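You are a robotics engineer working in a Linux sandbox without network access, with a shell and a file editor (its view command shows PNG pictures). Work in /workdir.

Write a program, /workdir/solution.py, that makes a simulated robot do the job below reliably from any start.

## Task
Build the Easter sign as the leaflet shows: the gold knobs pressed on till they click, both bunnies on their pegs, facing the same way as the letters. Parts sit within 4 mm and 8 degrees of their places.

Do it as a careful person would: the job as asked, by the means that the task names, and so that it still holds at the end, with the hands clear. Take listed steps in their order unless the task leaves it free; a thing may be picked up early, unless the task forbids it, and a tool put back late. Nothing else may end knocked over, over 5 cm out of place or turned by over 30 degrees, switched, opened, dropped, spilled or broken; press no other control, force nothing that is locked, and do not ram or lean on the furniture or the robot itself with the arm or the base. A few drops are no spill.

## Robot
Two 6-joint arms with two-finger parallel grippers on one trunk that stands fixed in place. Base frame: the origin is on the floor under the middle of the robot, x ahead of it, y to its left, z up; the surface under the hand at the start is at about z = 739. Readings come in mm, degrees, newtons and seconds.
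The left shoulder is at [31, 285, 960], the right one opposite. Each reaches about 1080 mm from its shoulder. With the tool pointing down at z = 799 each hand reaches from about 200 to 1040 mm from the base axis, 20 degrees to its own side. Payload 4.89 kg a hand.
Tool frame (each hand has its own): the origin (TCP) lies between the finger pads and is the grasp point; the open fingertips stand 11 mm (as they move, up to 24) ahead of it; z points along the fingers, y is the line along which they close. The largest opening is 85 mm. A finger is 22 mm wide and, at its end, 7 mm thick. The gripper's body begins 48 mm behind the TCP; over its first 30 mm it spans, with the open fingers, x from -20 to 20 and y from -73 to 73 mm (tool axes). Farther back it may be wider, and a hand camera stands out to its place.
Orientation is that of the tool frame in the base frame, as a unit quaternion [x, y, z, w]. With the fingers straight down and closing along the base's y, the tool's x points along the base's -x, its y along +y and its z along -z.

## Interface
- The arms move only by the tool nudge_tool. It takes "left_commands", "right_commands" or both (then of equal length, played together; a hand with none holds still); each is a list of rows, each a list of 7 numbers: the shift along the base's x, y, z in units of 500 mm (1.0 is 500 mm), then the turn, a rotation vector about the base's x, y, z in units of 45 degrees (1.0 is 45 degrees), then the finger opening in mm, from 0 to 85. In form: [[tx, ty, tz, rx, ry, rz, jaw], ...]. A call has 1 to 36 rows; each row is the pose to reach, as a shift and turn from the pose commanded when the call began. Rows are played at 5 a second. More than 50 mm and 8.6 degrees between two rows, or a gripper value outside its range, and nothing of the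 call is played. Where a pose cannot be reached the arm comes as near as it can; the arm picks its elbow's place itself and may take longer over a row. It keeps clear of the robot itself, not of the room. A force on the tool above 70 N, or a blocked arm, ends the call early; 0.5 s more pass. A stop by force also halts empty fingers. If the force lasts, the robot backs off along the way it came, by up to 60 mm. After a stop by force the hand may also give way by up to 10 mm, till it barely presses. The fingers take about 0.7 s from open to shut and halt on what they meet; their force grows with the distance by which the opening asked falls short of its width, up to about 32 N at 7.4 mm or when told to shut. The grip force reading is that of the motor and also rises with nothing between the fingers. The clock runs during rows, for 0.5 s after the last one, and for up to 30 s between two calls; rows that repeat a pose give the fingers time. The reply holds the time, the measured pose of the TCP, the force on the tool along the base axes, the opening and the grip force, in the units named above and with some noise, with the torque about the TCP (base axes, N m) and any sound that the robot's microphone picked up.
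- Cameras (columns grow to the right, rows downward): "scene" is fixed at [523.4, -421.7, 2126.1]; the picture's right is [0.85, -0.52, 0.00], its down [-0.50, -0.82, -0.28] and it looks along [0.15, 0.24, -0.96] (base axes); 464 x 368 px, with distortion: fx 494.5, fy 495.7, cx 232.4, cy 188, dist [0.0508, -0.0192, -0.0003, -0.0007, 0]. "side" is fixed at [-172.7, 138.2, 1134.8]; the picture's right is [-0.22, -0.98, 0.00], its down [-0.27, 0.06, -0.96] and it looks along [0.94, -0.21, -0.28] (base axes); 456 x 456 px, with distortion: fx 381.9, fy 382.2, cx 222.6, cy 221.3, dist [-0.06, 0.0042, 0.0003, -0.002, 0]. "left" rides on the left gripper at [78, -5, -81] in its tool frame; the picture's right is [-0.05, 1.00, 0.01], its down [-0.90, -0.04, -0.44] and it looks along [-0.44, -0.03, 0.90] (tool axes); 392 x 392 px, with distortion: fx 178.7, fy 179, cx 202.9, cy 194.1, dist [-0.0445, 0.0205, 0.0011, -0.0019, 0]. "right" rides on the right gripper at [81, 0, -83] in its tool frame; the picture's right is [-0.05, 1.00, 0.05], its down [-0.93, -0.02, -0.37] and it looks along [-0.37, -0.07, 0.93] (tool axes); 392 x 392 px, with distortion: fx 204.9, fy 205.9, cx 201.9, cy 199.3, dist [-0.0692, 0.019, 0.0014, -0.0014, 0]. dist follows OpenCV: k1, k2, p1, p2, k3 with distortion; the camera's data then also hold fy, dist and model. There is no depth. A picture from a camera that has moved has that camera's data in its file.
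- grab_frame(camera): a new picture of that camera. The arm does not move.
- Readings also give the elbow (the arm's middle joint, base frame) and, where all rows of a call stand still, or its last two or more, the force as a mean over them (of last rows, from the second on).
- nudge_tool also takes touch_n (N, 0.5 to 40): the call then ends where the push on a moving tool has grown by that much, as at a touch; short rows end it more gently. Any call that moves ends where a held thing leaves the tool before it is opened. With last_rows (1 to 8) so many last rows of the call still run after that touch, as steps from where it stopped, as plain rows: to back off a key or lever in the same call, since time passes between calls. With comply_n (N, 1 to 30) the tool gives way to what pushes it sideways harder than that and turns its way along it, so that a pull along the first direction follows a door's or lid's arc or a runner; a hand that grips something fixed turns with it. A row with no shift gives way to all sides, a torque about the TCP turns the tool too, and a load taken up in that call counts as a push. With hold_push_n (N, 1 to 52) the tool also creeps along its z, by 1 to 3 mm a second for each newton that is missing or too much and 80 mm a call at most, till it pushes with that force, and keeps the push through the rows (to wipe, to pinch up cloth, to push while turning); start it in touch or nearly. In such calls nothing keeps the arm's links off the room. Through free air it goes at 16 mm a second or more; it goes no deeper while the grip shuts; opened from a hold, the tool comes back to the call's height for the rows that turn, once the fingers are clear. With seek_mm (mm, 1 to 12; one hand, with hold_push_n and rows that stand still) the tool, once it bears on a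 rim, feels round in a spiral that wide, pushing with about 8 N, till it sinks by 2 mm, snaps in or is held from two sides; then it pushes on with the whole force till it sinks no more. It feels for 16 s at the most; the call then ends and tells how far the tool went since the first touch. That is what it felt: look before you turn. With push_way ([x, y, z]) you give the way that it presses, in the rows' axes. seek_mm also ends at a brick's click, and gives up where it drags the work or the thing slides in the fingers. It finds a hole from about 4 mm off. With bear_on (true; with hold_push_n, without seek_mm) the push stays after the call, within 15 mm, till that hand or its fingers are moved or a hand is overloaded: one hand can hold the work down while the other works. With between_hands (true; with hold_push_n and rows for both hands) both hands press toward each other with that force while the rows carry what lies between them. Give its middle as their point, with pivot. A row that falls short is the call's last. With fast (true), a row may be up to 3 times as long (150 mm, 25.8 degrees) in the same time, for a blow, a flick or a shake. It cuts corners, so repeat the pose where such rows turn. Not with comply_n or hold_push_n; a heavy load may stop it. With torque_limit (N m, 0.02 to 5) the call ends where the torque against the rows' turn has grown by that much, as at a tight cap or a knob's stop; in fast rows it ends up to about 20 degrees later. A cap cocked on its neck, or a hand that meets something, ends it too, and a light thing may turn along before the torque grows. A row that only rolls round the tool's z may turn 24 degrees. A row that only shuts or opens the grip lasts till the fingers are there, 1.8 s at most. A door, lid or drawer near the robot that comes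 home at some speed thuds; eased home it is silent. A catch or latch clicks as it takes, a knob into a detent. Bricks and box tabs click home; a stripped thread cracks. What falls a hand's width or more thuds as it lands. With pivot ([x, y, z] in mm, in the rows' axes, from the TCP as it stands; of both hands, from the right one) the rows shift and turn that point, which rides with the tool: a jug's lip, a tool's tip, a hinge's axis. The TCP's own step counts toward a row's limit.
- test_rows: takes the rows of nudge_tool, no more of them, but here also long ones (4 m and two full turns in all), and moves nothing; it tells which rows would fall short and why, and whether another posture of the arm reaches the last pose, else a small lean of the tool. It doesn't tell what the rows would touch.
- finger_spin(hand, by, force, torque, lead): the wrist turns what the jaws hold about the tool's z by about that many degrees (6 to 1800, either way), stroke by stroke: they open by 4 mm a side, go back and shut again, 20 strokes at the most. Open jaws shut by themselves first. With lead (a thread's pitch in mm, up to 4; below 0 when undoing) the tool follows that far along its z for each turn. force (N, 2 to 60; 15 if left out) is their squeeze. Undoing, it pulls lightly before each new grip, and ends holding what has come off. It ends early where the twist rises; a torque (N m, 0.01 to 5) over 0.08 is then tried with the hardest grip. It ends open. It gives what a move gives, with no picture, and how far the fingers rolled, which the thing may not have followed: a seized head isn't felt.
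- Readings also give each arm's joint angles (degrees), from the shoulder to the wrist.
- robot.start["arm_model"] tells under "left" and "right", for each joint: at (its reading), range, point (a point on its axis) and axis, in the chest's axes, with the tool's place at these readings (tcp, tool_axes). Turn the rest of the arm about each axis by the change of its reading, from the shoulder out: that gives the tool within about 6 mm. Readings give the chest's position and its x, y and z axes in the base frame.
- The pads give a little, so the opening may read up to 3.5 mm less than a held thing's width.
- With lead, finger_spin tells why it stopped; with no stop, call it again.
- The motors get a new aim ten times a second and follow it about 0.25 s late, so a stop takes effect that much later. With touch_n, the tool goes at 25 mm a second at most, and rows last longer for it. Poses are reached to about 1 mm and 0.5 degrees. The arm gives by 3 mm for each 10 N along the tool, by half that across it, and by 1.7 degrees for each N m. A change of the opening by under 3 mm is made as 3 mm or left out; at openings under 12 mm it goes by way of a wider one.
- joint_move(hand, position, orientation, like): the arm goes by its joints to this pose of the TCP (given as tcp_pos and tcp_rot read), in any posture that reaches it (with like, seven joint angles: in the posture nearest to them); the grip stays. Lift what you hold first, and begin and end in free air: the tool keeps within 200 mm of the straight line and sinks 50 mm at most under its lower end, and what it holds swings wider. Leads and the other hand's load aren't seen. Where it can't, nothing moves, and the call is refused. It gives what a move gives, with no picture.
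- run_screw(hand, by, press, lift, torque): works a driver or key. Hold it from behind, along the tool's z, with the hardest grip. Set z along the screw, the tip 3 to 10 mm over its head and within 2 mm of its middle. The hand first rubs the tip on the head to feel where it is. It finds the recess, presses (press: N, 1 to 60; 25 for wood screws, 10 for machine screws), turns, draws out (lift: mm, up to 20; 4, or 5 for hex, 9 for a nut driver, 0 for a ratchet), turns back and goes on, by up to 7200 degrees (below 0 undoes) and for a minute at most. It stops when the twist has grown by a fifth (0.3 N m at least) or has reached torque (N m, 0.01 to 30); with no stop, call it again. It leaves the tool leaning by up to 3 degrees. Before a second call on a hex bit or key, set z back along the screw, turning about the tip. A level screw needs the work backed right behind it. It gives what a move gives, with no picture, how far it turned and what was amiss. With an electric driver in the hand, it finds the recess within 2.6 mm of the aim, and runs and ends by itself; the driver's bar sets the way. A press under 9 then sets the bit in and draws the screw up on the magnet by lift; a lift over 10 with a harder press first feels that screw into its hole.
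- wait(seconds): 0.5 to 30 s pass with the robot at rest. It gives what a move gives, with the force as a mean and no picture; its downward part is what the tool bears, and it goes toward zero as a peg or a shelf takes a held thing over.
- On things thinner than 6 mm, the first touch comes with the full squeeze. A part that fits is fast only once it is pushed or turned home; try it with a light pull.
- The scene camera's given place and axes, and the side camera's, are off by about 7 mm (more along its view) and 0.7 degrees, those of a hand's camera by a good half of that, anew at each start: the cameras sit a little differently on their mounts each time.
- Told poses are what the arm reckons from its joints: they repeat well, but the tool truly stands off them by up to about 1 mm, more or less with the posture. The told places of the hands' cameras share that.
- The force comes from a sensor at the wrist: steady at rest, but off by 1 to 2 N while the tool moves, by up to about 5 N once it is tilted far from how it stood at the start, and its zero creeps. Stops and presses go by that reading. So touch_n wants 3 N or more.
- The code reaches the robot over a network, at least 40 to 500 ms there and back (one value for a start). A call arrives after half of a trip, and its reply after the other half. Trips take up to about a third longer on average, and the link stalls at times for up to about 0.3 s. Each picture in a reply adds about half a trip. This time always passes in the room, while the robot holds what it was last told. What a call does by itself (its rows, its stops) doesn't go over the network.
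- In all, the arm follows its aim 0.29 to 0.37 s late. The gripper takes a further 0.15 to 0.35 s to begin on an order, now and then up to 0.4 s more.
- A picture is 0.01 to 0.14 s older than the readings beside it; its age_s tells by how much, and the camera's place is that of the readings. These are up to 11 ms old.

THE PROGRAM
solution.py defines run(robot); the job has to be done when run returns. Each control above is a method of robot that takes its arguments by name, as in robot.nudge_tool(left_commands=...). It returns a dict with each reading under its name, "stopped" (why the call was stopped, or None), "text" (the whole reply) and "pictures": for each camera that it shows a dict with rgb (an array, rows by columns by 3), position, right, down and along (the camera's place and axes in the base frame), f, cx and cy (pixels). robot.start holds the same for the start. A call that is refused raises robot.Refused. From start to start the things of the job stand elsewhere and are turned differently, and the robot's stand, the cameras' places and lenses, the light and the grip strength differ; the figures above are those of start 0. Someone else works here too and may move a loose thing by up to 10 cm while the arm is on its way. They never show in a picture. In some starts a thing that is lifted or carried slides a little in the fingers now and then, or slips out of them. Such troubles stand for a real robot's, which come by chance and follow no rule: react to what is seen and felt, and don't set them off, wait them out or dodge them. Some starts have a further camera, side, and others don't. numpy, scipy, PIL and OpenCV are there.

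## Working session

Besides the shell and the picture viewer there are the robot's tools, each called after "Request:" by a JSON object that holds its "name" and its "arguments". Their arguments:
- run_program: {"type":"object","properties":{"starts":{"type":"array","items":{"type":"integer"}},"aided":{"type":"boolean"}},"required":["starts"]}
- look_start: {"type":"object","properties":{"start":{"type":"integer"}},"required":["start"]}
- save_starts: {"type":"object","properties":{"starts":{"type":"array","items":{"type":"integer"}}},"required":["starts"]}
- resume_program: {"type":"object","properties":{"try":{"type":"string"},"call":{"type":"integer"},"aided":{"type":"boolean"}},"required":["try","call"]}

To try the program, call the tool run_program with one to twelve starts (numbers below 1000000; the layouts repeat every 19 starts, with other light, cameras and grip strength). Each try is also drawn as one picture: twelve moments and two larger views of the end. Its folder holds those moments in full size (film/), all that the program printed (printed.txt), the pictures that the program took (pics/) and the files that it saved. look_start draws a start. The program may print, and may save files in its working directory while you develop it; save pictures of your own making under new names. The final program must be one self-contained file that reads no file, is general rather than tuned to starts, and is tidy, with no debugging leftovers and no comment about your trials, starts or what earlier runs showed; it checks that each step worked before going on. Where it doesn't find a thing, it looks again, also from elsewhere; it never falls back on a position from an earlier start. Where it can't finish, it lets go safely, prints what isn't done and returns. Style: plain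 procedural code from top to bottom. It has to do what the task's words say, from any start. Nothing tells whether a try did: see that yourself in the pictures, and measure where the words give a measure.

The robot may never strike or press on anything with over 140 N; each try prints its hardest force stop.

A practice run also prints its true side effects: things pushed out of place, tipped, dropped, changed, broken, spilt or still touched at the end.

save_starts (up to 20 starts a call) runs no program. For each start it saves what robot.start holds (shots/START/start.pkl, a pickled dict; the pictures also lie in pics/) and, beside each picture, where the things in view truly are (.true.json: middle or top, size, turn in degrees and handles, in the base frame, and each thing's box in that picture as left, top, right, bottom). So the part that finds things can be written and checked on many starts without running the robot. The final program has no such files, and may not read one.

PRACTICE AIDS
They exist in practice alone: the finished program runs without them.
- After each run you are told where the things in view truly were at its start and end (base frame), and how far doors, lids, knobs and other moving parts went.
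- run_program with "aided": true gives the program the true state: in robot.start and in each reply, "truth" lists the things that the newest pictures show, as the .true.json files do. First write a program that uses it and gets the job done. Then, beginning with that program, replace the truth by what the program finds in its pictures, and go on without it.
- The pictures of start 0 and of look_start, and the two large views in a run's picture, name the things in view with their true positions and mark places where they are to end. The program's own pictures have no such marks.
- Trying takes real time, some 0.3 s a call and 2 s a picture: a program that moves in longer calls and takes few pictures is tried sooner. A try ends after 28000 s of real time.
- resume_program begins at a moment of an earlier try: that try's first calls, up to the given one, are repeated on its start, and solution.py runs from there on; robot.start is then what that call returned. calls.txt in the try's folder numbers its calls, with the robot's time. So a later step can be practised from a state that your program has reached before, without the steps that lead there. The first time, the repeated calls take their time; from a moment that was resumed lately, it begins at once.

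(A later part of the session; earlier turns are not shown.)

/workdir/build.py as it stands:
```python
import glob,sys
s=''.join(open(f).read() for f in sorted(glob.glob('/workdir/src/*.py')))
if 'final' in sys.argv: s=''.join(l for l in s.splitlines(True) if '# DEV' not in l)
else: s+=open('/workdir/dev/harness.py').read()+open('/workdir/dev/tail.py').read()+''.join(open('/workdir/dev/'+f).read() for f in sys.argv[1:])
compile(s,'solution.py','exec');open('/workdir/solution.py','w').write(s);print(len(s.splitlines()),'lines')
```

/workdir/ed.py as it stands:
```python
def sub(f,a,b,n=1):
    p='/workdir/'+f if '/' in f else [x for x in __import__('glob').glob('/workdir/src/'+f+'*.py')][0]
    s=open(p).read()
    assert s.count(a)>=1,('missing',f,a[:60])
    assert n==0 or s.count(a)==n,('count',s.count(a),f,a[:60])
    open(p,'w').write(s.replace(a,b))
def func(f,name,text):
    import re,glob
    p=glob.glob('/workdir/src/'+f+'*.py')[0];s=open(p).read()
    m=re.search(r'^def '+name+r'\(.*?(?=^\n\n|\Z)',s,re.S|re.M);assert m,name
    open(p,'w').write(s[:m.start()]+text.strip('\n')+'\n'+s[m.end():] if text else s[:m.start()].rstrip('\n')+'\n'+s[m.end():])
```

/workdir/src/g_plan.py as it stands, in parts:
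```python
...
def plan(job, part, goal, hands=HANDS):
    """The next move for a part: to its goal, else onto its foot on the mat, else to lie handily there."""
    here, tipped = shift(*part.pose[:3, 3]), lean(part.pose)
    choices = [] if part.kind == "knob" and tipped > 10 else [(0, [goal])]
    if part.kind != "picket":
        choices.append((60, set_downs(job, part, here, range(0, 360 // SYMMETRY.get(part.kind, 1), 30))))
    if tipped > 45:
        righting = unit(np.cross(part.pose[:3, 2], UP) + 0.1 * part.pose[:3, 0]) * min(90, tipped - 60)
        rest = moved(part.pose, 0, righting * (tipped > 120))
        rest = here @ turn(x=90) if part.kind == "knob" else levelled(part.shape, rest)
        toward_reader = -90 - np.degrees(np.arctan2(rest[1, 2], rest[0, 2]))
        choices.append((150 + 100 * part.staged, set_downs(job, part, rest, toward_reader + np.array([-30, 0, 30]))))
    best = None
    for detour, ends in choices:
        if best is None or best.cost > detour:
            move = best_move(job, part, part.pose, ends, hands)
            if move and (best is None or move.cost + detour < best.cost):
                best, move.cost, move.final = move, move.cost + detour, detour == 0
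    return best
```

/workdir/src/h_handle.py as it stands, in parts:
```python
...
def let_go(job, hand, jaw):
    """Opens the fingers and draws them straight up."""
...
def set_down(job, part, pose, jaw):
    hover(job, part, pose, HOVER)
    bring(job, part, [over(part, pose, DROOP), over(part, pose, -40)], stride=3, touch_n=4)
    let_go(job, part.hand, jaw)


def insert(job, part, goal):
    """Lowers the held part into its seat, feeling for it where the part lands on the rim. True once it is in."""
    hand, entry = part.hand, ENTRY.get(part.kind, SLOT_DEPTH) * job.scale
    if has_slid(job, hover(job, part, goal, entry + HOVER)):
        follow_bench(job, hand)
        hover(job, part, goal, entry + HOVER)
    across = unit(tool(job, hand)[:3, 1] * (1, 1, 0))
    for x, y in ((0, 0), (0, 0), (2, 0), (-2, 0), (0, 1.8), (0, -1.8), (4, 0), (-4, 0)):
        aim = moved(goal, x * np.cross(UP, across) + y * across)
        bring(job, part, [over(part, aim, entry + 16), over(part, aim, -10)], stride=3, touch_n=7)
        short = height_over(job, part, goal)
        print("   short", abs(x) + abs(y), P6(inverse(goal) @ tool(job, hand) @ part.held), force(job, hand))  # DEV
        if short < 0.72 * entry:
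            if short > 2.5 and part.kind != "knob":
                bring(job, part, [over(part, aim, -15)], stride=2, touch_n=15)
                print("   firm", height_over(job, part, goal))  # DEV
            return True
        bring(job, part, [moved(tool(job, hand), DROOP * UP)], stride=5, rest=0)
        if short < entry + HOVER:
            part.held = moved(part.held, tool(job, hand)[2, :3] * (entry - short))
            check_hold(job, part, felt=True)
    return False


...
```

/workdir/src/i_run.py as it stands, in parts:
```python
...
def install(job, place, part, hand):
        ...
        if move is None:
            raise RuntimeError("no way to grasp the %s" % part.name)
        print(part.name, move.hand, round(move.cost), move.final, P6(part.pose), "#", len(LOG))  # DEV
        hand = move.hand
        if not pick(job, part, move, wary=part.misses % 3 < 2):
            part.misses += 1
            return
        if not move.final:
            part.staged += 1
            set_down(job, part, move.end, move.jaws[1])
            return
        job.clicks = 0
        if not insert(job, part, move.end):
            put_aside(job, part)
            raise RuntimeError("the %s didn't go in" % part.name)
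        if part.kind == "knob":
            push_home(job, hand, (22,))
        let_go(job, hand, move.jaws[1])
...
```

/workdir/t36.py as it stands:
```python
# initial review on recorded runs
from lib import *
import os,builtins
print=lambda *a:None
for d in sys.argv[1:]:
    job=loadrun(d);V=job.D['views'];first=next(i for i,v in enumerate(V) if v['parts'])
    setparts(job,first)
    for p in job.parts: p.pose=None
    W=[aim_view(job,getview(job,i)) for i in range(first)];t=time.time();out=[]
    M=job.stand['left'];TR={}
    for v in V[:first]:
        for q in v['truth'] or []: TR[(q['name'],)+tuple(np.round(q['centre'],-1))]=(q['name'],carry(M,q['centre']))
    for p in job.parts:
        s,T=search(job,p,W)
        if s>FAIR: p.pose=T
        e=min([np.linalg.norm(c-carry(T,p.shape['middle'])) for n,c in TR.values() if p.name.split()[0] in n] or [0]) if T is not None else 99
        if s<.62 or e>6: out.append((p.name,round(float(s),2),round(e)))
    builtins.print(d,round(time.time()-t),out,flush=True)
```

View /workdir/v/a.png

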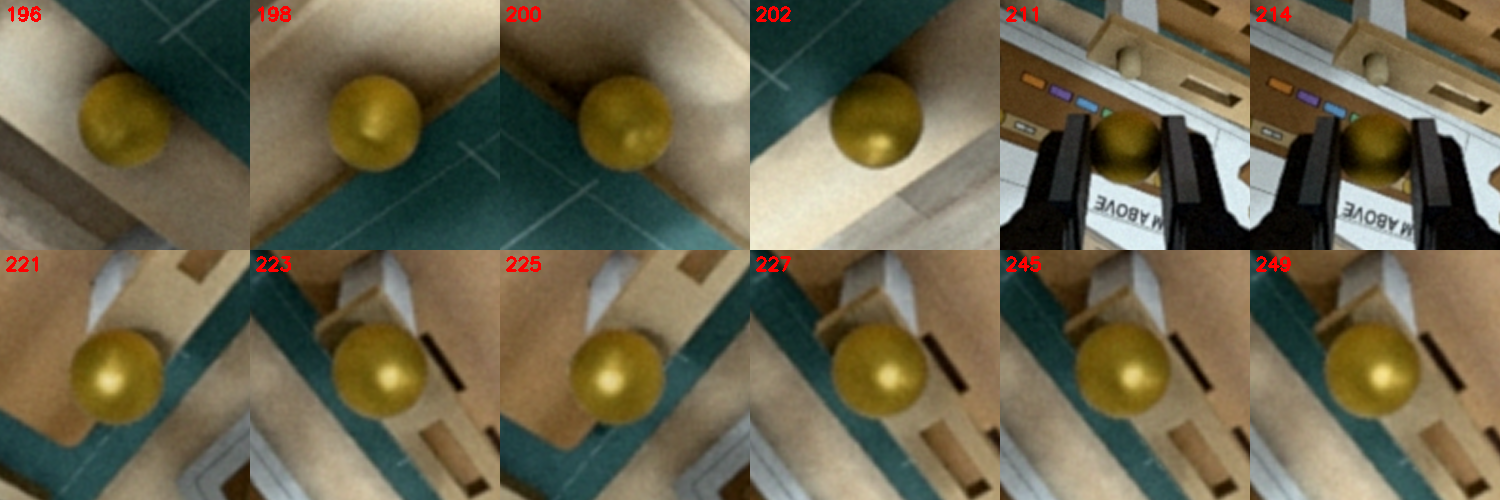

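```bash
cd /workdir && cat > e7.py <<'E'
from ed import *
sub('g_','''    """The next move for a part: to its goal, else onto its foot on the mat, else to lie handily there."""
''','''    """The next move for a part: to its goal, else onto its foot on the mat, else to lie handily there.

    A knob's tilt is hard to see. One that is tipped, or cocked on its dowel, rights itself once it is on the mat.
    """
''')
sub('g_','part.kind == "knob" and tipped > 10 else','part.kind == "knob" and (tipped > 10 or here[2, 3] > 40) else')
sub('h_','''    for x, y in ((0, 0), (0, 0), (2, 0), (-2, 0), (0, 1.8), (0, -1.8), (4, 0), (-4, 0)):
''','''    offsets = ((0, 0), (0, 0), (2, 0), (-2, 0), (0, 1.8), (0, -1.8), (4, 0), (-4, 0))
    for x, y in offsets[:2 + 2 * part.staged] if part.kind == "knob" else offsets:
''')
sub('i_','''            part.staged += 1
''','')
sub('h_','''    let_go(job, part.hand, jaw)


def insert''','''    let_go(job, part.hand, jaw)
    part.staged += 1


def insert''')
E
python3 e7.py; python3 build.py; export OMP_NUM_THREADS=1 OPENBLAS_NUM_THREADS=1; python3 t36.py 020_start60 020_start58 020_start65 & python3 t36.py 020_start61 020_start66 020_start63; wait
```

```text
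1876 lines
020_start60 15 []
020_start61 26 []
020_start58 22 []
020_start66 25 []
020_start63 17 []
020_start65 34 [('green S', 0.6, 3)]
```

Request:
{"name": "run_program", "arguments": {"starts": [58,57,64,67,69,70,72,73], "aided": true}}

```text
start 58: the program ran to its end; ended at 1405 s after 474 calls; force stops 0; side effects: es picket4 on the floor; picture: runs/021_start58/film.png
truly, at the start (base frame, mm): fence post middle [716.0, 417.0, 798.0], turned 102.0 degrees; fence post middle [654.0, 404.0, 798.0], turned -169.0 degrees; fence rail middle [624.0, 56.0, 771.0], turned 106.0 degrees; fence picket middle [740.0, 337.0, 813.0], turned -78.0 degrees; fence picket middle [697.0, 328.0, 813.0], turned -78.0 degrees; fence picket middle [654.0, 319.0, 813.0], turned -78.0 degrees; fence picket middle [611.0, 310.0, 813.0], turned -78.0 degrees; fence picket middle [568.0, 302.0, 813.0], turned -78.0 degrees; pink letter middle [648.0, -314.0, 786.0], turned -61.0 degrees; yellow letter middle [873.0, -201.0, 786.0], turned 100.0 degrees; green letter middle [902.0, -148.0, 778.0], turned 152.0 degrees; blue letter middle [788.0, -264.0, 786.0], turned -80.0 degrees; purple letter middle [653.0, -225.0, 786.0], turned 21.0 degrees; orange letter middle [944.0, -222.0, 754.0], turned -78.0 degrees; black bunny middle [578.0, 418.0, 785.0], turned 119.0 degrees; beige bunny middle [581.0, -91.0, 785.0], turned 6.0 degrees
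truly, at the end (base frame, mm): fence post middle [747.0, 201.0, 810.0], turned 102.0 degrees; fence post middle [800.0, -51.0, 810.0], turned -168.0 degrees; fence rail middle [774.0, 76.0, 839.0], turned 102.0 degrees; fence picket middle [764.0, 120.0, 825.0], turned -78.0 degrees; fence picket middle [755.0, 164.0, 825.0], turned -78.0 degrees; fence picket middle [773.0, 76.0, 825.0], turned -78.0 degrees; fence picket middle [783.0, 32.0, 825.0], turned -78.0 degrees; fence picket middle [716.0, 65.0, 11.0], turned -78.0 degrees; pink letter middle [648.0, -314.0, 786.0], turned -61.0 degrees; yellow letter middle [873.0, -201.0, 786.0], turned 100.0 degrees; green letter middle [902.0, -148.0, 778.0], turned 152.0 degrees; blue letter middle [788.0, -264.0, 786.0], turned -80.0 degrees; purple letter middle [653.0, -225.0, 786.0], turned 21.0 degrees; orange letter middle [944.0, -222.0, 754.0], turned -78.0 degrees; black bunny middle [578.0, 418.0, 785.0], turned 119.0 degrees; beige bunny middle [581.0, -91.0, 785.0], turned 6.0 degrees
Stopped: the right hand was held up: there is no free way
Not done: picket, pink E, yellow A, green S, blue T, purple E, orange R, black bunny, beige bunny
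END calls 475 pics 179 robot time 1404.8 real 1781

start 57: the program ran to its end; ended at 1381 s after 559 calls; force stops 0; side effects: none; picture: runs/021_start57/film.png
truly, at the start (base frame, mm): fence post middle [626.0, 306.0, 787.0], turned -61.0 degrees; fence post middle [576.0, 272.0, 787.0], turned 124.0 degrees; fence rail middle [682.0, -74.0, 761.0], turned 128.0 degrees; fence picket middle [676.0, 244.0, 801.0], turned -56.0 degrees; fence picket middle [641.0, 220.0, 801.0], turned -56.0 degrees; fence picket middle [607.0, 197.0, 801.0], turned -56.0 degrees; fence picket middle [572.0, 173.0, 801.0], turned -56.0 degrees; fence picket middle [537.0, 150.0, 801.0], turned -56.0 degrees; pink letter middle [1066.0, -254.0, 767.0], turned -64.0 degrees; yellow letter middle [800.0, -268.0, 775.0], turned 131.0 degrees; green letter middle [1037.0, -156.0, 767.0], turned -36.0 degrees; blue letter middle [1061.0, -200.0, 767.0], turned 117.0 degrees; purple letter middle [872.0, -356.0, 775.0], turned 66.0 degrees; orange letter middle [839.0, -250.0, 775.0], turned 125.0 degrees; black bunny middle [484.0, 219.0, 774.0], turned 147.0 degrees; beige bunny middle [695.0, -222.0, 774.0], turned 163.0 degrees
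truly, at the end (base frame, mm): fence post middle [733.0, 126.0, 798.0], turned -146.0 degrees; fence post middle [871.0, -78.0, 798.0], turned 34.0 degrees; fence rail middle [802.0, 23.0, 825.0], turned 124.0 degrees; fence picket middle [777.0, 59.0, 812.0], turned -56.0 degrees; fence picket middle [753.0, 94.0, 812.0], turned -56.0 degrees; fence picket middle [802.0, 23.0, 812.0], turned -56.0 degrees; fence picket middle [825.0, -12.0, 812.0], turned -56.0 degrees; fence picket middle [849.0, -48.0, 812.0], turned -56.0 degrees; pink letter middle [698.0, 72.0, 786.0], turned -56.0 degrees; yellow letter middle [720.0, 40.0, 786.0], turned -56.0 degrees; green letter middle [742.0, 7.0, 786.0], turned -56.0 degrees; blue letter middle [764.0, -26.0, 786.0], turned 124.0 degrees; purple letter middle [786.0, -58.0, 786.0], turned -56.0 degrees; orange letter middle [808.0, -90.0, 786.0], turned -56.0 degrees; black bunny middle [672.0, 127.0, 798.0], turned 35.0 degrees; beige bunny middle [850.0, -136.0, 798.0], turned 34.0 degrees
The sign is built.
END calls 560 pics 175 robot time 1380.8 real 1096

start 64: the program ran to its end; ended at 1162 s after 530 calls; force stops 0; side effects: none; picture: runs/021_start64/film.png
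truly, at the start (base frame, mm): fence post middle [707.0, 357.0, 790.0], turned 95.0 degrees; fence post middle [644.0, 352.0, 790.0], turned -170.0 degrees; fence rail middle [566.0, -15.0, 763.0], turned 101.0 degrees; fence picket middle [721.0, 276.0, 805.0], turned -85.0 degrees; fence picket middle [678.0, 272.0, 805.0], turned -85.0 degrees; fence picket middle [634.0, 268.0, 805.0], turned -85.0 degrees; fence picket middle [590.0, 265.0, 805.0], turned -85.0 degrees; fence picket middle [547.0, 261.0, 805.0], turned -85.0 degrees; pink letter middle [563.0, -304.0, 777.0], turned 10.0 degrees; yellow letter middle [768.0, -321.0, 777.0], turned -84.0 degrees; green letter middle [575.0, -377.0, 777.0], turned -18.0 degrees; blue letter middle [976.0, -323.0, 770.0], turned 121.0 degrees; purple letter middle [845.0, -303.0, 756.0], turned -178.0 degrees; orange letter middle [689.0, -250.0, 777.0], turned 95.0 degrees; black bunny middle [492.0, 357.0, 776.0], turned 127.0 degrees; beige bunny middle [482.0, -161.0, 776.0], turned -159.0 degrees
truly, at the end (base frame, mm): fence post middle [712.0, 140.0, 802.0], turned 95.0 degrees; fence post middle [733.0, -116.0, 802.0], turned -176.0 degrees; fence rail middle [722.0, 12.0, 830.0], turned 95.0 degrees; fence picket middle [718.0, 56.0, 817.0], turned -85.0 degrees; fence picket middle [715.0, 102.0, 817.0], turned -85.0 degrees; fence picket middle [721.0, 12.0, 817.0], turned -85.0 degrees; fence picket middle [726.0, -33.0, 817.0], turned -85.0 degrees; fence picket middle [729.0, -77.0, 817.0], turned -86.0 degrees; pink letter middle [653.0, 109.0, 789.0], turned -85.0 degrees; yellow letter middle [657.0, 68.0, 789.0], turned 95.0 degrees; green letter middle [660.0, 27.0, 789.0], turned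 -85.0 degrees; blue letter middle [664.0, -13.0, 789.0], turned -85.0 degrees; purple letter middle [666.0, -54.0, 789.0], turned -86.0 degrees; orange letter middle [670.0, -95.0, 789.0], turned -86.0 degrees; black bunny middle [657.0, 172.0, 802.0], turned 6.0 degrees; beige bunny middle [684.0, -157.0, 802.0], turned 6.0 degrees
The sign is built.
END calls 531 pics 172 robot time 1162.1 real 947

start 67: the program ran to its end; ended at 1197 s after 499 calls; force stops 0; side effects: none; picture: runs/021_start67/film.png
truly, at the start (base frame, mm): fence post middle [891.0, 95.0, 784.0], turned 76.0 degrees; fence post middle [831.0, 110.0, 784.0], turned -105.0 degrees; fence rail middle [652.0, -193.0, 758.0], turned -104.0 degrees; fence picket middle [878.0, 15.0, 799.0], turned -104.0 degrees; fence picket middle [836.0, 25.0, 799.0], turned -104.0 degrees; fence picket middle [795.0, 36.0, 799.0], turned -104.0 degrees; fence picket middle [753.0, 46.0, 799.0], turned -104.0 degrees; fence picket middle [712.0, 57.0, 799.0], turned -104.0 degrees; pink letter middle [547.0, -488.0, 772.0], turned 116.0 degrees; yellow letter middle [653.0, -572.0, 772.0], turned 15.0 degrees; green letter middle [779.0, -605.0, 764.0], turned 32.0 degrees; blue letter middle [811.0, -548.0, 764.0], turned -36.0 degrees; purple letter middle [682.0, -460.0, 772.0], turned -102.0 degrees; orange letter middle [554.0, -539.0, 772.0], turned -110.0 degrees; black bunny middle [609.0, -44.0, 771.0], turned -94.0 degrees; beige bunny middle [559.0, -410.0, 771.0], turned -6.0 degrees
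truly, at the end (base frame, mm): fence post middle [826.0, -107.0, 796.0], turned 75.0 degrees; fence post middle [765.0, -350.0, 796.0], turned 166.0 degrees; fence rail middle [796.0, -229.0, 824.0], turned -104.0 degrees; fence picket middle [774.0, -314.0, 810.0], turned -104.0 degrees; fence picket middle [796.0, -229.0, 810.0], turned -104.0 degrees; fence picket middle [806.0, -187.0, 810.0], turned -104.0 degrees; fence picket middle [817.0, -145.0, 810.0], turned -104.0 degrees; fence picket middle [785.0, -271.0, 810.0], turned -104.0 degrees; pink letter middle [762.0, -117.0, 783.0], turned -104.0 degrees; yellow letter middle [753.0, -156.0, 783.0], turned 76.0 degrees; green letter middle [743.0, -195.0, 783.0], turned -104.0 degrees; blue letter middle [733.0, -233.0, 783.0], turned 76.0 degrees; purple letter middle [724.0, -273.0, 783.0], turned -104.0 degrees; orange letter middle [714.0, -312.0, 783.0], turned -104.0 degrees; black bunny middle [786.0, -60.0, 796.0], turned -14.0 degrees; beige bunny middle [707.0, -374.0, 796.0], turned -14.0 degrees
The sign is built.
END calls 500 pics 158 robot time 1196.7 real 925

start 69: the program ran to its end; ended at 1141 s after 484 calls; force stops 0; side effects: none; picture: runs/021_start69/film.png
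truly, at the start (base frame, mm): fence post middle [716.0, 423.0, 791.0], turned 6.0 degrees; fence post middle [656.0, 411.0, 791.0], turned 96.0 degrees; fence rail middle [626.0, 69.0, 765.0], turned -79.0 degrees; fence picket middle [738.0, 347.0, 805.0], turned -79.0 degrees; fence picket middle [697.0, 339.0, 805.0], turned -79.0 degrees; fence picket middle [656.0, 331.0, 805.0], turned -79.0 degrees; fence picket middle [615.0, 323.0, 805.0], turned -79.0 degrees; fence picket middle [574.0, 314.0, 805.0], turned -79.0 degrees; pink letter middle [666.0, -261.0, 779.0], turned -141.0 degrees; yellow letter middle [766.0, -153.0, 779.0], turned 102.0 degrees; green letter middle [931.0, -211.0, 772.0], turned 138.0 degrees; blue letter middle [895.0, -138.0, 772.0], turned -56.0 degrees; purple letter middle [648.0, -224.0, 779.0], turned -176.0 degrees; orange letter middle [698.0, -167.0, 779.0], turned -79.0 degrees; black bunny middle [579.0, 478.0, 771.0], turned -132.0 degrees; beige bunny middle [745.0, -333.0, 771.0], turned 81.0 degrees
truly, at the end (base frame, mm): fence post middle [744.0, 218.0, 802.0], turned 12.0 degrees; fence post middle [793.0, -22.0, 802.0], turned 101.0 degrees; fence rail middle [768.0, 98.0, 829.0], turned -79.0 degrees; fence picket middle [760.0, 140.0, 817.0], turned -78.0 degrees; fence picket middle [751.0, 182.0, 817.0], turned -79.0 degrees; fence picket middle [768.0, 98.0, 817.0], turned -79.0 degrees; fence picket middle [776.0, 56.0, 817.0], turned -79.0 degrees; fence picket middle [785.0, 14.0, 817.0], turned -78.0 degrees; pink letter middle [692.0, 182.0, 790.0], turned -79.0 degrees; yellow letter middle [700.0, 143.0, 790.0], turned -79.0 degrees; green letter middle [708.0, 105.0, 790.0], turned -79.0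 degrees; blue letter middle [715.0, 67.0, 790.0], turned 101.0 degrees; purple letter middle [723.0, 29.0, 790.0], turned -79.0 degrees; orange letter middle [731.0, -9.0, 790.0], turned -79.0 degrees; black bunny middle [689.0, 242.0, 802.0], turned 11.0 degrees; beige bunny middle [752.0, -67.0, 802.0], turned 13.0 degrees
The sign is built.
END calls 485 pics 158 robot time 1140.8 real 867

start 70: the program ran to its end; ended at 1239 s after 497 calls; force stops 0; side effects: none; picture: runs/021_start70/film.png
truly, at the start (base frame, mm): fence post middle [682.0, 280.0, 788.0], turned 167.0 degrees; fence post middle [618.0, 289.0, 788.0], turned 77.0 degrees; fence rail middle [469.0, -73.0, 760.0], turned 87.0 degrees; fence picket middle [678.0, 196.0, 803.0], turned -97.0 degrees; fence picket middle [634.0, 202.0, 803.0], turned -97.0 degrees; fence picket middle [590.0, 207.0, 803.0], turned -97.0 degrees; fence picket middle [545.0, 213.0, 803.0], turned -97.0 degrees; fence picket middle [501.0, 219.0, 803.0], turned -97.0 degrees; pink letter middle [403.0, -394.0, 775.0], turned -108.0 degrees; yellow letter middle [411.0, -314.0, 775.0], turned 76.0 degrees; green letter middle [678.0, -337.0, 767.0], turned 98.0 degrees; blue letter middle [669.0, -412.0, 767.0], turned 38.0 degrees; purple letter middle [533.0, -320.0, 775.0], turned 83.0 degrees; orange letter middle [419.0, -351.0, 775.0], turned -1.0 degrees; black bunny middle [399.0, 88.0, 774.0], turned 7.0 degrees; beige bunny middle [407.0, 183.0, 774.0], turned 31.0 degrees
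truly, at the end (base frame, mm): fence post middle [640.0, 63.0, 800.0], turned 173.0 degrees; fence post middle [605.0, -196.0, 800.0], turned 82.0 degrees; fence rail middle [622.0, -66.0, 829.0], turned 83.0 degrees; fence picket middle [629.0, -21.0, 815.0], turned -97.0 degrees; fence picket middle [635.0, 24.0, 815.0], turned -97.0 degrees; fence picket middle [622.0, -67.0, 815.0], turned -97.0 degrees; fence picket middle [616.0, -112.0, 815.0], turned -97.0 degrees; fence picket middle [611.0, -157.0, 815.0], turned -97.0 degrees; pink letter middle [574.0, 44.0, 787.0], turned -98.0 degrees; yellow letter middle [570.0, 3.0, 787.0], turned 83.0 degrees; green letter middle [564.0, -38.0, 787.0], turned -98.0 degrees; blue letter middle [559.0, -79.0, 787.0], turned 82.0 degrees; purple letter middle [553.0, -120.0, 787.0], turned -98.0 degrees; orange letter middle [548.0, -162.0, 787.0], turned -98.0 degrees; black bunny middle [591.0, 107.0, 800.0], turned -7.0 degrees; beige bunny middle [549.0, -227.0, 800.0], turned -7.0 degrees
The sign is built.
END calls 498 pics 164 robot time 1238.5 real 943

start 72: the program ran to its end; ended at 1428 s after 632 calls; force stops 0; side effects: none; picture: runs/021_start72/film.png
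truly, at the start (base frame, mm): fence post middle [825.0, 311.0, 794.0], turned 100.0 degrees; fence post middle [765.0, 305.0, 794.0], turned 1.0 degrees; fence rail middle [711.0, -60.0, 768.0], turned 97.0 degrees; fence picket middle [840.0, 233.0, 808.0], turned -84.0 degrees; fence picket middle [799.0, 229.0, 808.0], turned -84.0 degrees; fence picket middle [757.0, 224.0, 808.0], turned -84.0 degrees; fence picket middle [715.0, 220.0, 808.0], turned -84.0 degrees; fence picket middle [673.0, 215.0, 808.0], turned -84.0 degrees; pink letter middle [1007.0, -265.0, 751.0], turned -92.0 degrees; yellow letter middle [981.0, -361.0, 774.0], turned 166.0 degrees; green letter middle [891.0, -263.0, 782.0], turned 96.0 degrees; blue letter middle [856.0, -396.0, 782.0], turned 16.0 degrees; purple letter middle [969.0, -293.0, 751.0], turned -104.0 degrees; orange letter middle [713.0, -388.0, 782.0], turned 47.0 degrees; black bunny middle [626.0, 81.0, 780.0], turned 34.0 degrees; beige bunny middle [621.0, -89.0, 780.0], turned 93.0 degrees
truly, at the end (base frame, mm): fence post middle [835.0, 104.0, 805.0], turned 96.0 degrees; fence post middle [861.0, -141.0, 805.0], turned -84.0 degrees; fence rail middle [847.0, -18.0, 832.0], turned 96.0 degrees; fence picket middle [842.0, 23.0, 819.0], turned -84.0 degrees; fence picket middle [838.0, 67.0, 819.0], turned -84.0 degrees; fence picket middle [847.0, -19.0, 819.0], turned -84.0 degrees; fence picket middle [852.0, -62.0, 819.0], turned 96.0 degrees; fence picket middle [856.0, -104.0, 819.0], turned 96.0 degrees; pink letter middle [779.0, 73.0, 793.0], turned -84.0 degrees; yellow letter middle [784.0, 33.0, 793.0], turned -84.0 degrees; green letter middle [788.0, -6.0, 793.0], turned -84.0 degrees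; blue letter middle [792.0, -45.0, 793.0], turned -84.0 degrees; purple letter middle [796.0, -84.0, 793.0], turned -84.0 degrees; orange letter middle [800.0, -123.0, 793.0], turned -84.0 degrees; black bunny middle [781.0, 133.0, 805.0], turned 6.0 degrees; beige bunny middle [816.0, -182.0, 805.0], turned 6.0 degrees
The sign is built.
END calls 633 pics 198 robot time 1427.7 real 1142

start 73: the program ran to its end; ended at 1142 s after 498 calls; force stops 0; side effects: none; picture: runs/021_start73/film.png
truly, at the start (base frame, mm): fence post middle [642.0, 462.0, 792.0], turned -88.0 degrees; fence post middle [578.0, 454.0, 792.0], turned 1.0 degrees; fence rail middle [500.0, 91.0, 761.0], turned 78.0 degrees; fence picket middle [659.0, 379.0, 807.0], turned -83.0 degrees; fence picket middle [614.0, 374.0, 807.0], turned -83.0 degrees; fence picket middle [570.0, 369.0, 807.0], turned -83.0 degrees; fence picket middle [526.0, 364.0, 807.0], turned -83.0 degrees; fence picket middle [482.0, 359.0, 807.0], turned -83.0 degrees; pink letter middle [520.0, -188.0, 779.0], turned -150.0 degrees; yellow letter middle [653.0, -232.0, 779.0], turned 97.0 degrees; green letter middle [789.0, -199.0, 771.0], turned 27.0 degrees; blue letter middle [538.0, -238.0, 779.0], turned -66.0 degrees; purple letter middle [644.0, -154.0, 779.0], turned 96.0 degrees; orange letter middle [570.0, -163.0, 779.0], turned -83.0 degrees; black bunny middle [444.0, 465.0, 778.0], turned -164.0 degrees; beige bunny middle [415.0, 16.0, 778.0], turned -88.0 degrees
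truly, at the end (base frame, mm): fence post middle [654.0, 242.0, 804.0], turned -84.0 degrees; fence post middle [684.0, -17.0, 804.0], turned 7.0 degrees; fence rail middle [669.0, 112.0, 833.0], turned 97.0 degrees; fence picket middle [664.0, 158.0, 819.0], turned -83.0 degrees; fence picket middle [659.0, 203.0, 819.0], turned -83.0 degrees; fence picket middle [669.0, 112.0, 819.0], turned -83.0 degrees; fence picket middle [674.0, 67.0, 819.0], turned -83.0 degrees; fence picket middle [680.0, 22.0, 819.0], turned -83.0 degrees; pink letter middle [596.0, 208.0, 791.0], turned -83.0 degrees; yellow letter middle [600.0, 166.0, 791.0], turned 97.0 degrees; green letter middle [606.0, 126.0, 791.0], turned -83.0 degrees; blue letter middle [611.0, 84.0, 791.0], turned 97.0 degrees; purple letter middle [615.0, 44.0, 791.0], turned -84.0 degrees; orange letter middle [619.0, 2.0, 791.0], turned -83.0 degrees; black bunny middle [598.0, 272.0, 804.0], turned 7.0 degrees; beige bunny middle [637.0, -61.0, 804.0], turned 7.0 degrees
The sign is built.
END calls 499 pics 165 robot time 1142.0 real 910
```

```bash
cd /workdir; cat > s.sh <<'E'
python3 sm.py "$@" | grep -v 'heard: snap | stopped\|END calls\|sign is built\|Trouble: the .* left the tool' | uniq | cut -c1-135 | awk '/^==/{n=0} n++<22'
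E
sh s.sh 021_
```

```text
== 021_start57
== 021_start58
  knob#148 => [1.23 0.99 -2.71 -0.14 -0.24 -0.19] False
  picket#255 hold 264 [(0.64, [3.3, -0.5, 2.1, -0.0]), (0.65, [3.8, -0.5, 2.6, -0.3])] False
  picket#255 short 0 [-0.12 -0.71 74.06 -0.23 -0.01 -0.16] [0.77 0.76 1.6]
  picket#255 hold 267 [(0.7, [-4.6, 0.2, 0.0, -0.0]), (0.71, [-4.7, 0.2, 0.0, 0.3])] False
  picket#280 hold 288 [(0.67, [3.5, -0.4, 2.2, -0.0]), (0.67, [4.0, -0.5, 2.6, -0.5])] False
  picket#280 short 0 [0.15 0.49 74.81 0.07 0.06 -0.02] [0.17 -0.13 2.4]
  picket#280 hold 291 [(0.69, [2.3, -0.6, -0.0, 0.0]), (0.68, [1.2, -0.5, -0.0, 1.0])] False
  picket#280 short 0 [-0.23 0.13 74.97 0.05 0.07 -0.01] [0.32 0.55 1.6]
  picket#280 hold 294 [(0.69, [1.8, -0.7, 0.0, -0.0]), (0.69, [0.6, -0.6, 0.0, 1.0])] False
  picket#280 short 2 [-2.05 -0.42 74.34 0.06 -0.09 0.02] [0.14 0.18 1.6]
  picket#280 short 2 [1.8 -0.1 74.93 0.1 -0.09 0.04] [-0.06 0.22 2.2]
  picket#280 hold 300 [(0.65, [2.2, -0.8, -0.0, -0.0]), (0.64, [2.8, -0.8, 0.0, -0.4])] False
  picket#280 short 1.8 [0.02 2.69 75.09 0.15 0.05 0.07] [-0.25 0.26 1.8]
  picket#280 hold 303 [(0.52, [-7.1, -0.0, 0.0, 0.0]), (0.54, [-6.9, -0.0, -0.2, -1.8])] False
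  picket#280 short 1.8 [0. -1.82 74.71 0.1 -0.12 0.06] [0.7 -0.04 1.7]
  picket#280 hold 306 [(0.63, [-2.8, 0.3, 0.0, 0.0]), (0.64, [-3.0, 0.4, 0.0, 0.3])] False
  picket#280 short 4 [-4.35 0.42 75.27 0.13 0.06 0.06] [0.43 0.12 2.]
  picket#280 hold 309 [(0.66, [3.6, -0.4, -0.0, -0.0]), (0.66, [4.5, -0.5, 0.1, -0.9])] False
  picket#280 short 4 [4.95 -0.41 74.89 0.03 -0.1 0.04] [0.49 0.41 2.1]
  picket#280 hold 312 [(0.67, [-3.3, 0.2, 0.0, -0.0]), (0.68, [-3.9, 0.3, 0.0, 0.5])] False
  picket#280 #317 heard: thud
== 021_start64
  picket#219 short 0 [0.18 -0.04 19.31 -0.07 -0.1 -0.03] [0.16 0.79 1.6]
  picket#219 firm 19.21321121531622
  picket#219 refit picket True 0.45 [19.8 19.8]
  picket#219 search picket 0.76 [-44.17 34.15 -12.76 -0.22 -0.21 0.27] 237
  purple#455 refit black bunny True 0.08 [12.9 14.7]
  purple#455 search black bunny 0.86 [-316.29 -164.56 -24.76 0.26 -0.35 120.54] 477
== 021_start67
   search pink E 0.62 [312.21 -143.46 -24.66 -0.03 0.11 -139.4] 97
   search purple E 0.63 [253.52 -20.12 -24.59 -1.32 -2.54 0.76] 97
   search green S 0.59 [368.72 109.85 -31.41 -0.29 0.97 136.04] 97
   search blue T 0.69 [305.26 127.16 -31.75 -0.11 -0.3 68.05] 97
   search yellow A 0.66 [367.51 -20.14 -24.24 -0.18 -0.78 120.1] 97
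   search orange R 0.63 [359.89 -123.49 -24.24 0.59 -0.71 -6.34] 97
   search black bunny 0.81 [-129.58 -190.88 -23.97 -0.39 -0.31 -75.57] 97
   search knob 0.93 [-190.97 -107.64 -24.79 0. 0. 0.] 97
   search knob 0.87 [-24.73 -220.76 -24.71 0. 0. 0.] 97
   search picket 0.74 [-254.89 -71.07 -23.7 2.69 -0.85 -0.24] 97
   search picket 0.87 [-256.41 -114.24 -23.72 2.47 0.08 -0.01] 97
   search picket 0.84 [-256.2 14.37 -23.51 2.64 -0.04 -0.1] 97
   search picket 0.88 [-256.48 -28.39 -23.58 2.62 0.08 0.1] 97
   search picket 0.8 [-255.94 57.26 -23.61 2.79 -0.2 -0.07] 97
   search post 0.81 [-336.81 -14.13 -24.15 0.2 -0.11 -0.55] 97
   search post 0.81 [-336.89 47.36 -23.97 0.17 -0.12 0.35] 97
   search rail 0.82 [-0.04 -114.02 -13.17 -2.19 0.04 -0.03] 97
   search beige bunny 0.73 [231.87 -146.72 -23.35 -0.11 -1.01 12.46] 97
== 021_start69
== 021_start70
  post#72 #80 heard: thud | stopped in row 8 (left hand): the held thing left the tool
== 021_start72
  picket#241 #248 heard: thud | stopped in row 6 (left hand): the held thing left the tool
  picket#241 search picket 0.76 [-252.63 55.08 -22.65 -6.02 0.17 -0.02] 258
  picket#305 hold 315 [(0.36, [1.9, -0.0, 1.4, -0.0]), (0.28, [4.6, -0.7, 4.3, -7.9])] False
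  picket#328 hold 337 [(0.27, [1.7, -0.0, 1.2, -0.0]), (0.23, [-2.0, -0.0, -0.8, 5.1])] False
  purple#480 hold 488 [(0.65, [3.1, 0.1, 2.1, -0.0]), (0.73, [5.4, -0.4, -0.5, 0.7])] False
  purple#480 short 0 [-0.39 0.21 13.87 -0.1 -0.15 0.1] [0.47 -0.35 2.3]
  purple#480 hold 491 [(0.71, [-2.2, 0.0, 0.0, 0.0]), (0.71, [-2.3, 0.0, 0.0, 0.1])] False
  pink#504 #511 stopped in row 5 (right hand): the held thing left the tool
  pink#504 search pink E 0.86 [250.1 105.05 -26.09 -90.19 -0.98 8.31] 521
== 021_start73
  picket#249 short 0 [0.17 -0.37 4.2 -0.19 -0.15 0.05] [0.76 -0.39 1.6]
  picket#249 firm 4.200332134825345
  beige#428 firm 2.522057649806179
  beige#428 refit black bunny True 0.06 [2.1 2.6]
  beige#428 search black bunny 0.76 [-361.49 -204.61 -25.09 0.26 -0.36 -165.48] 451
```

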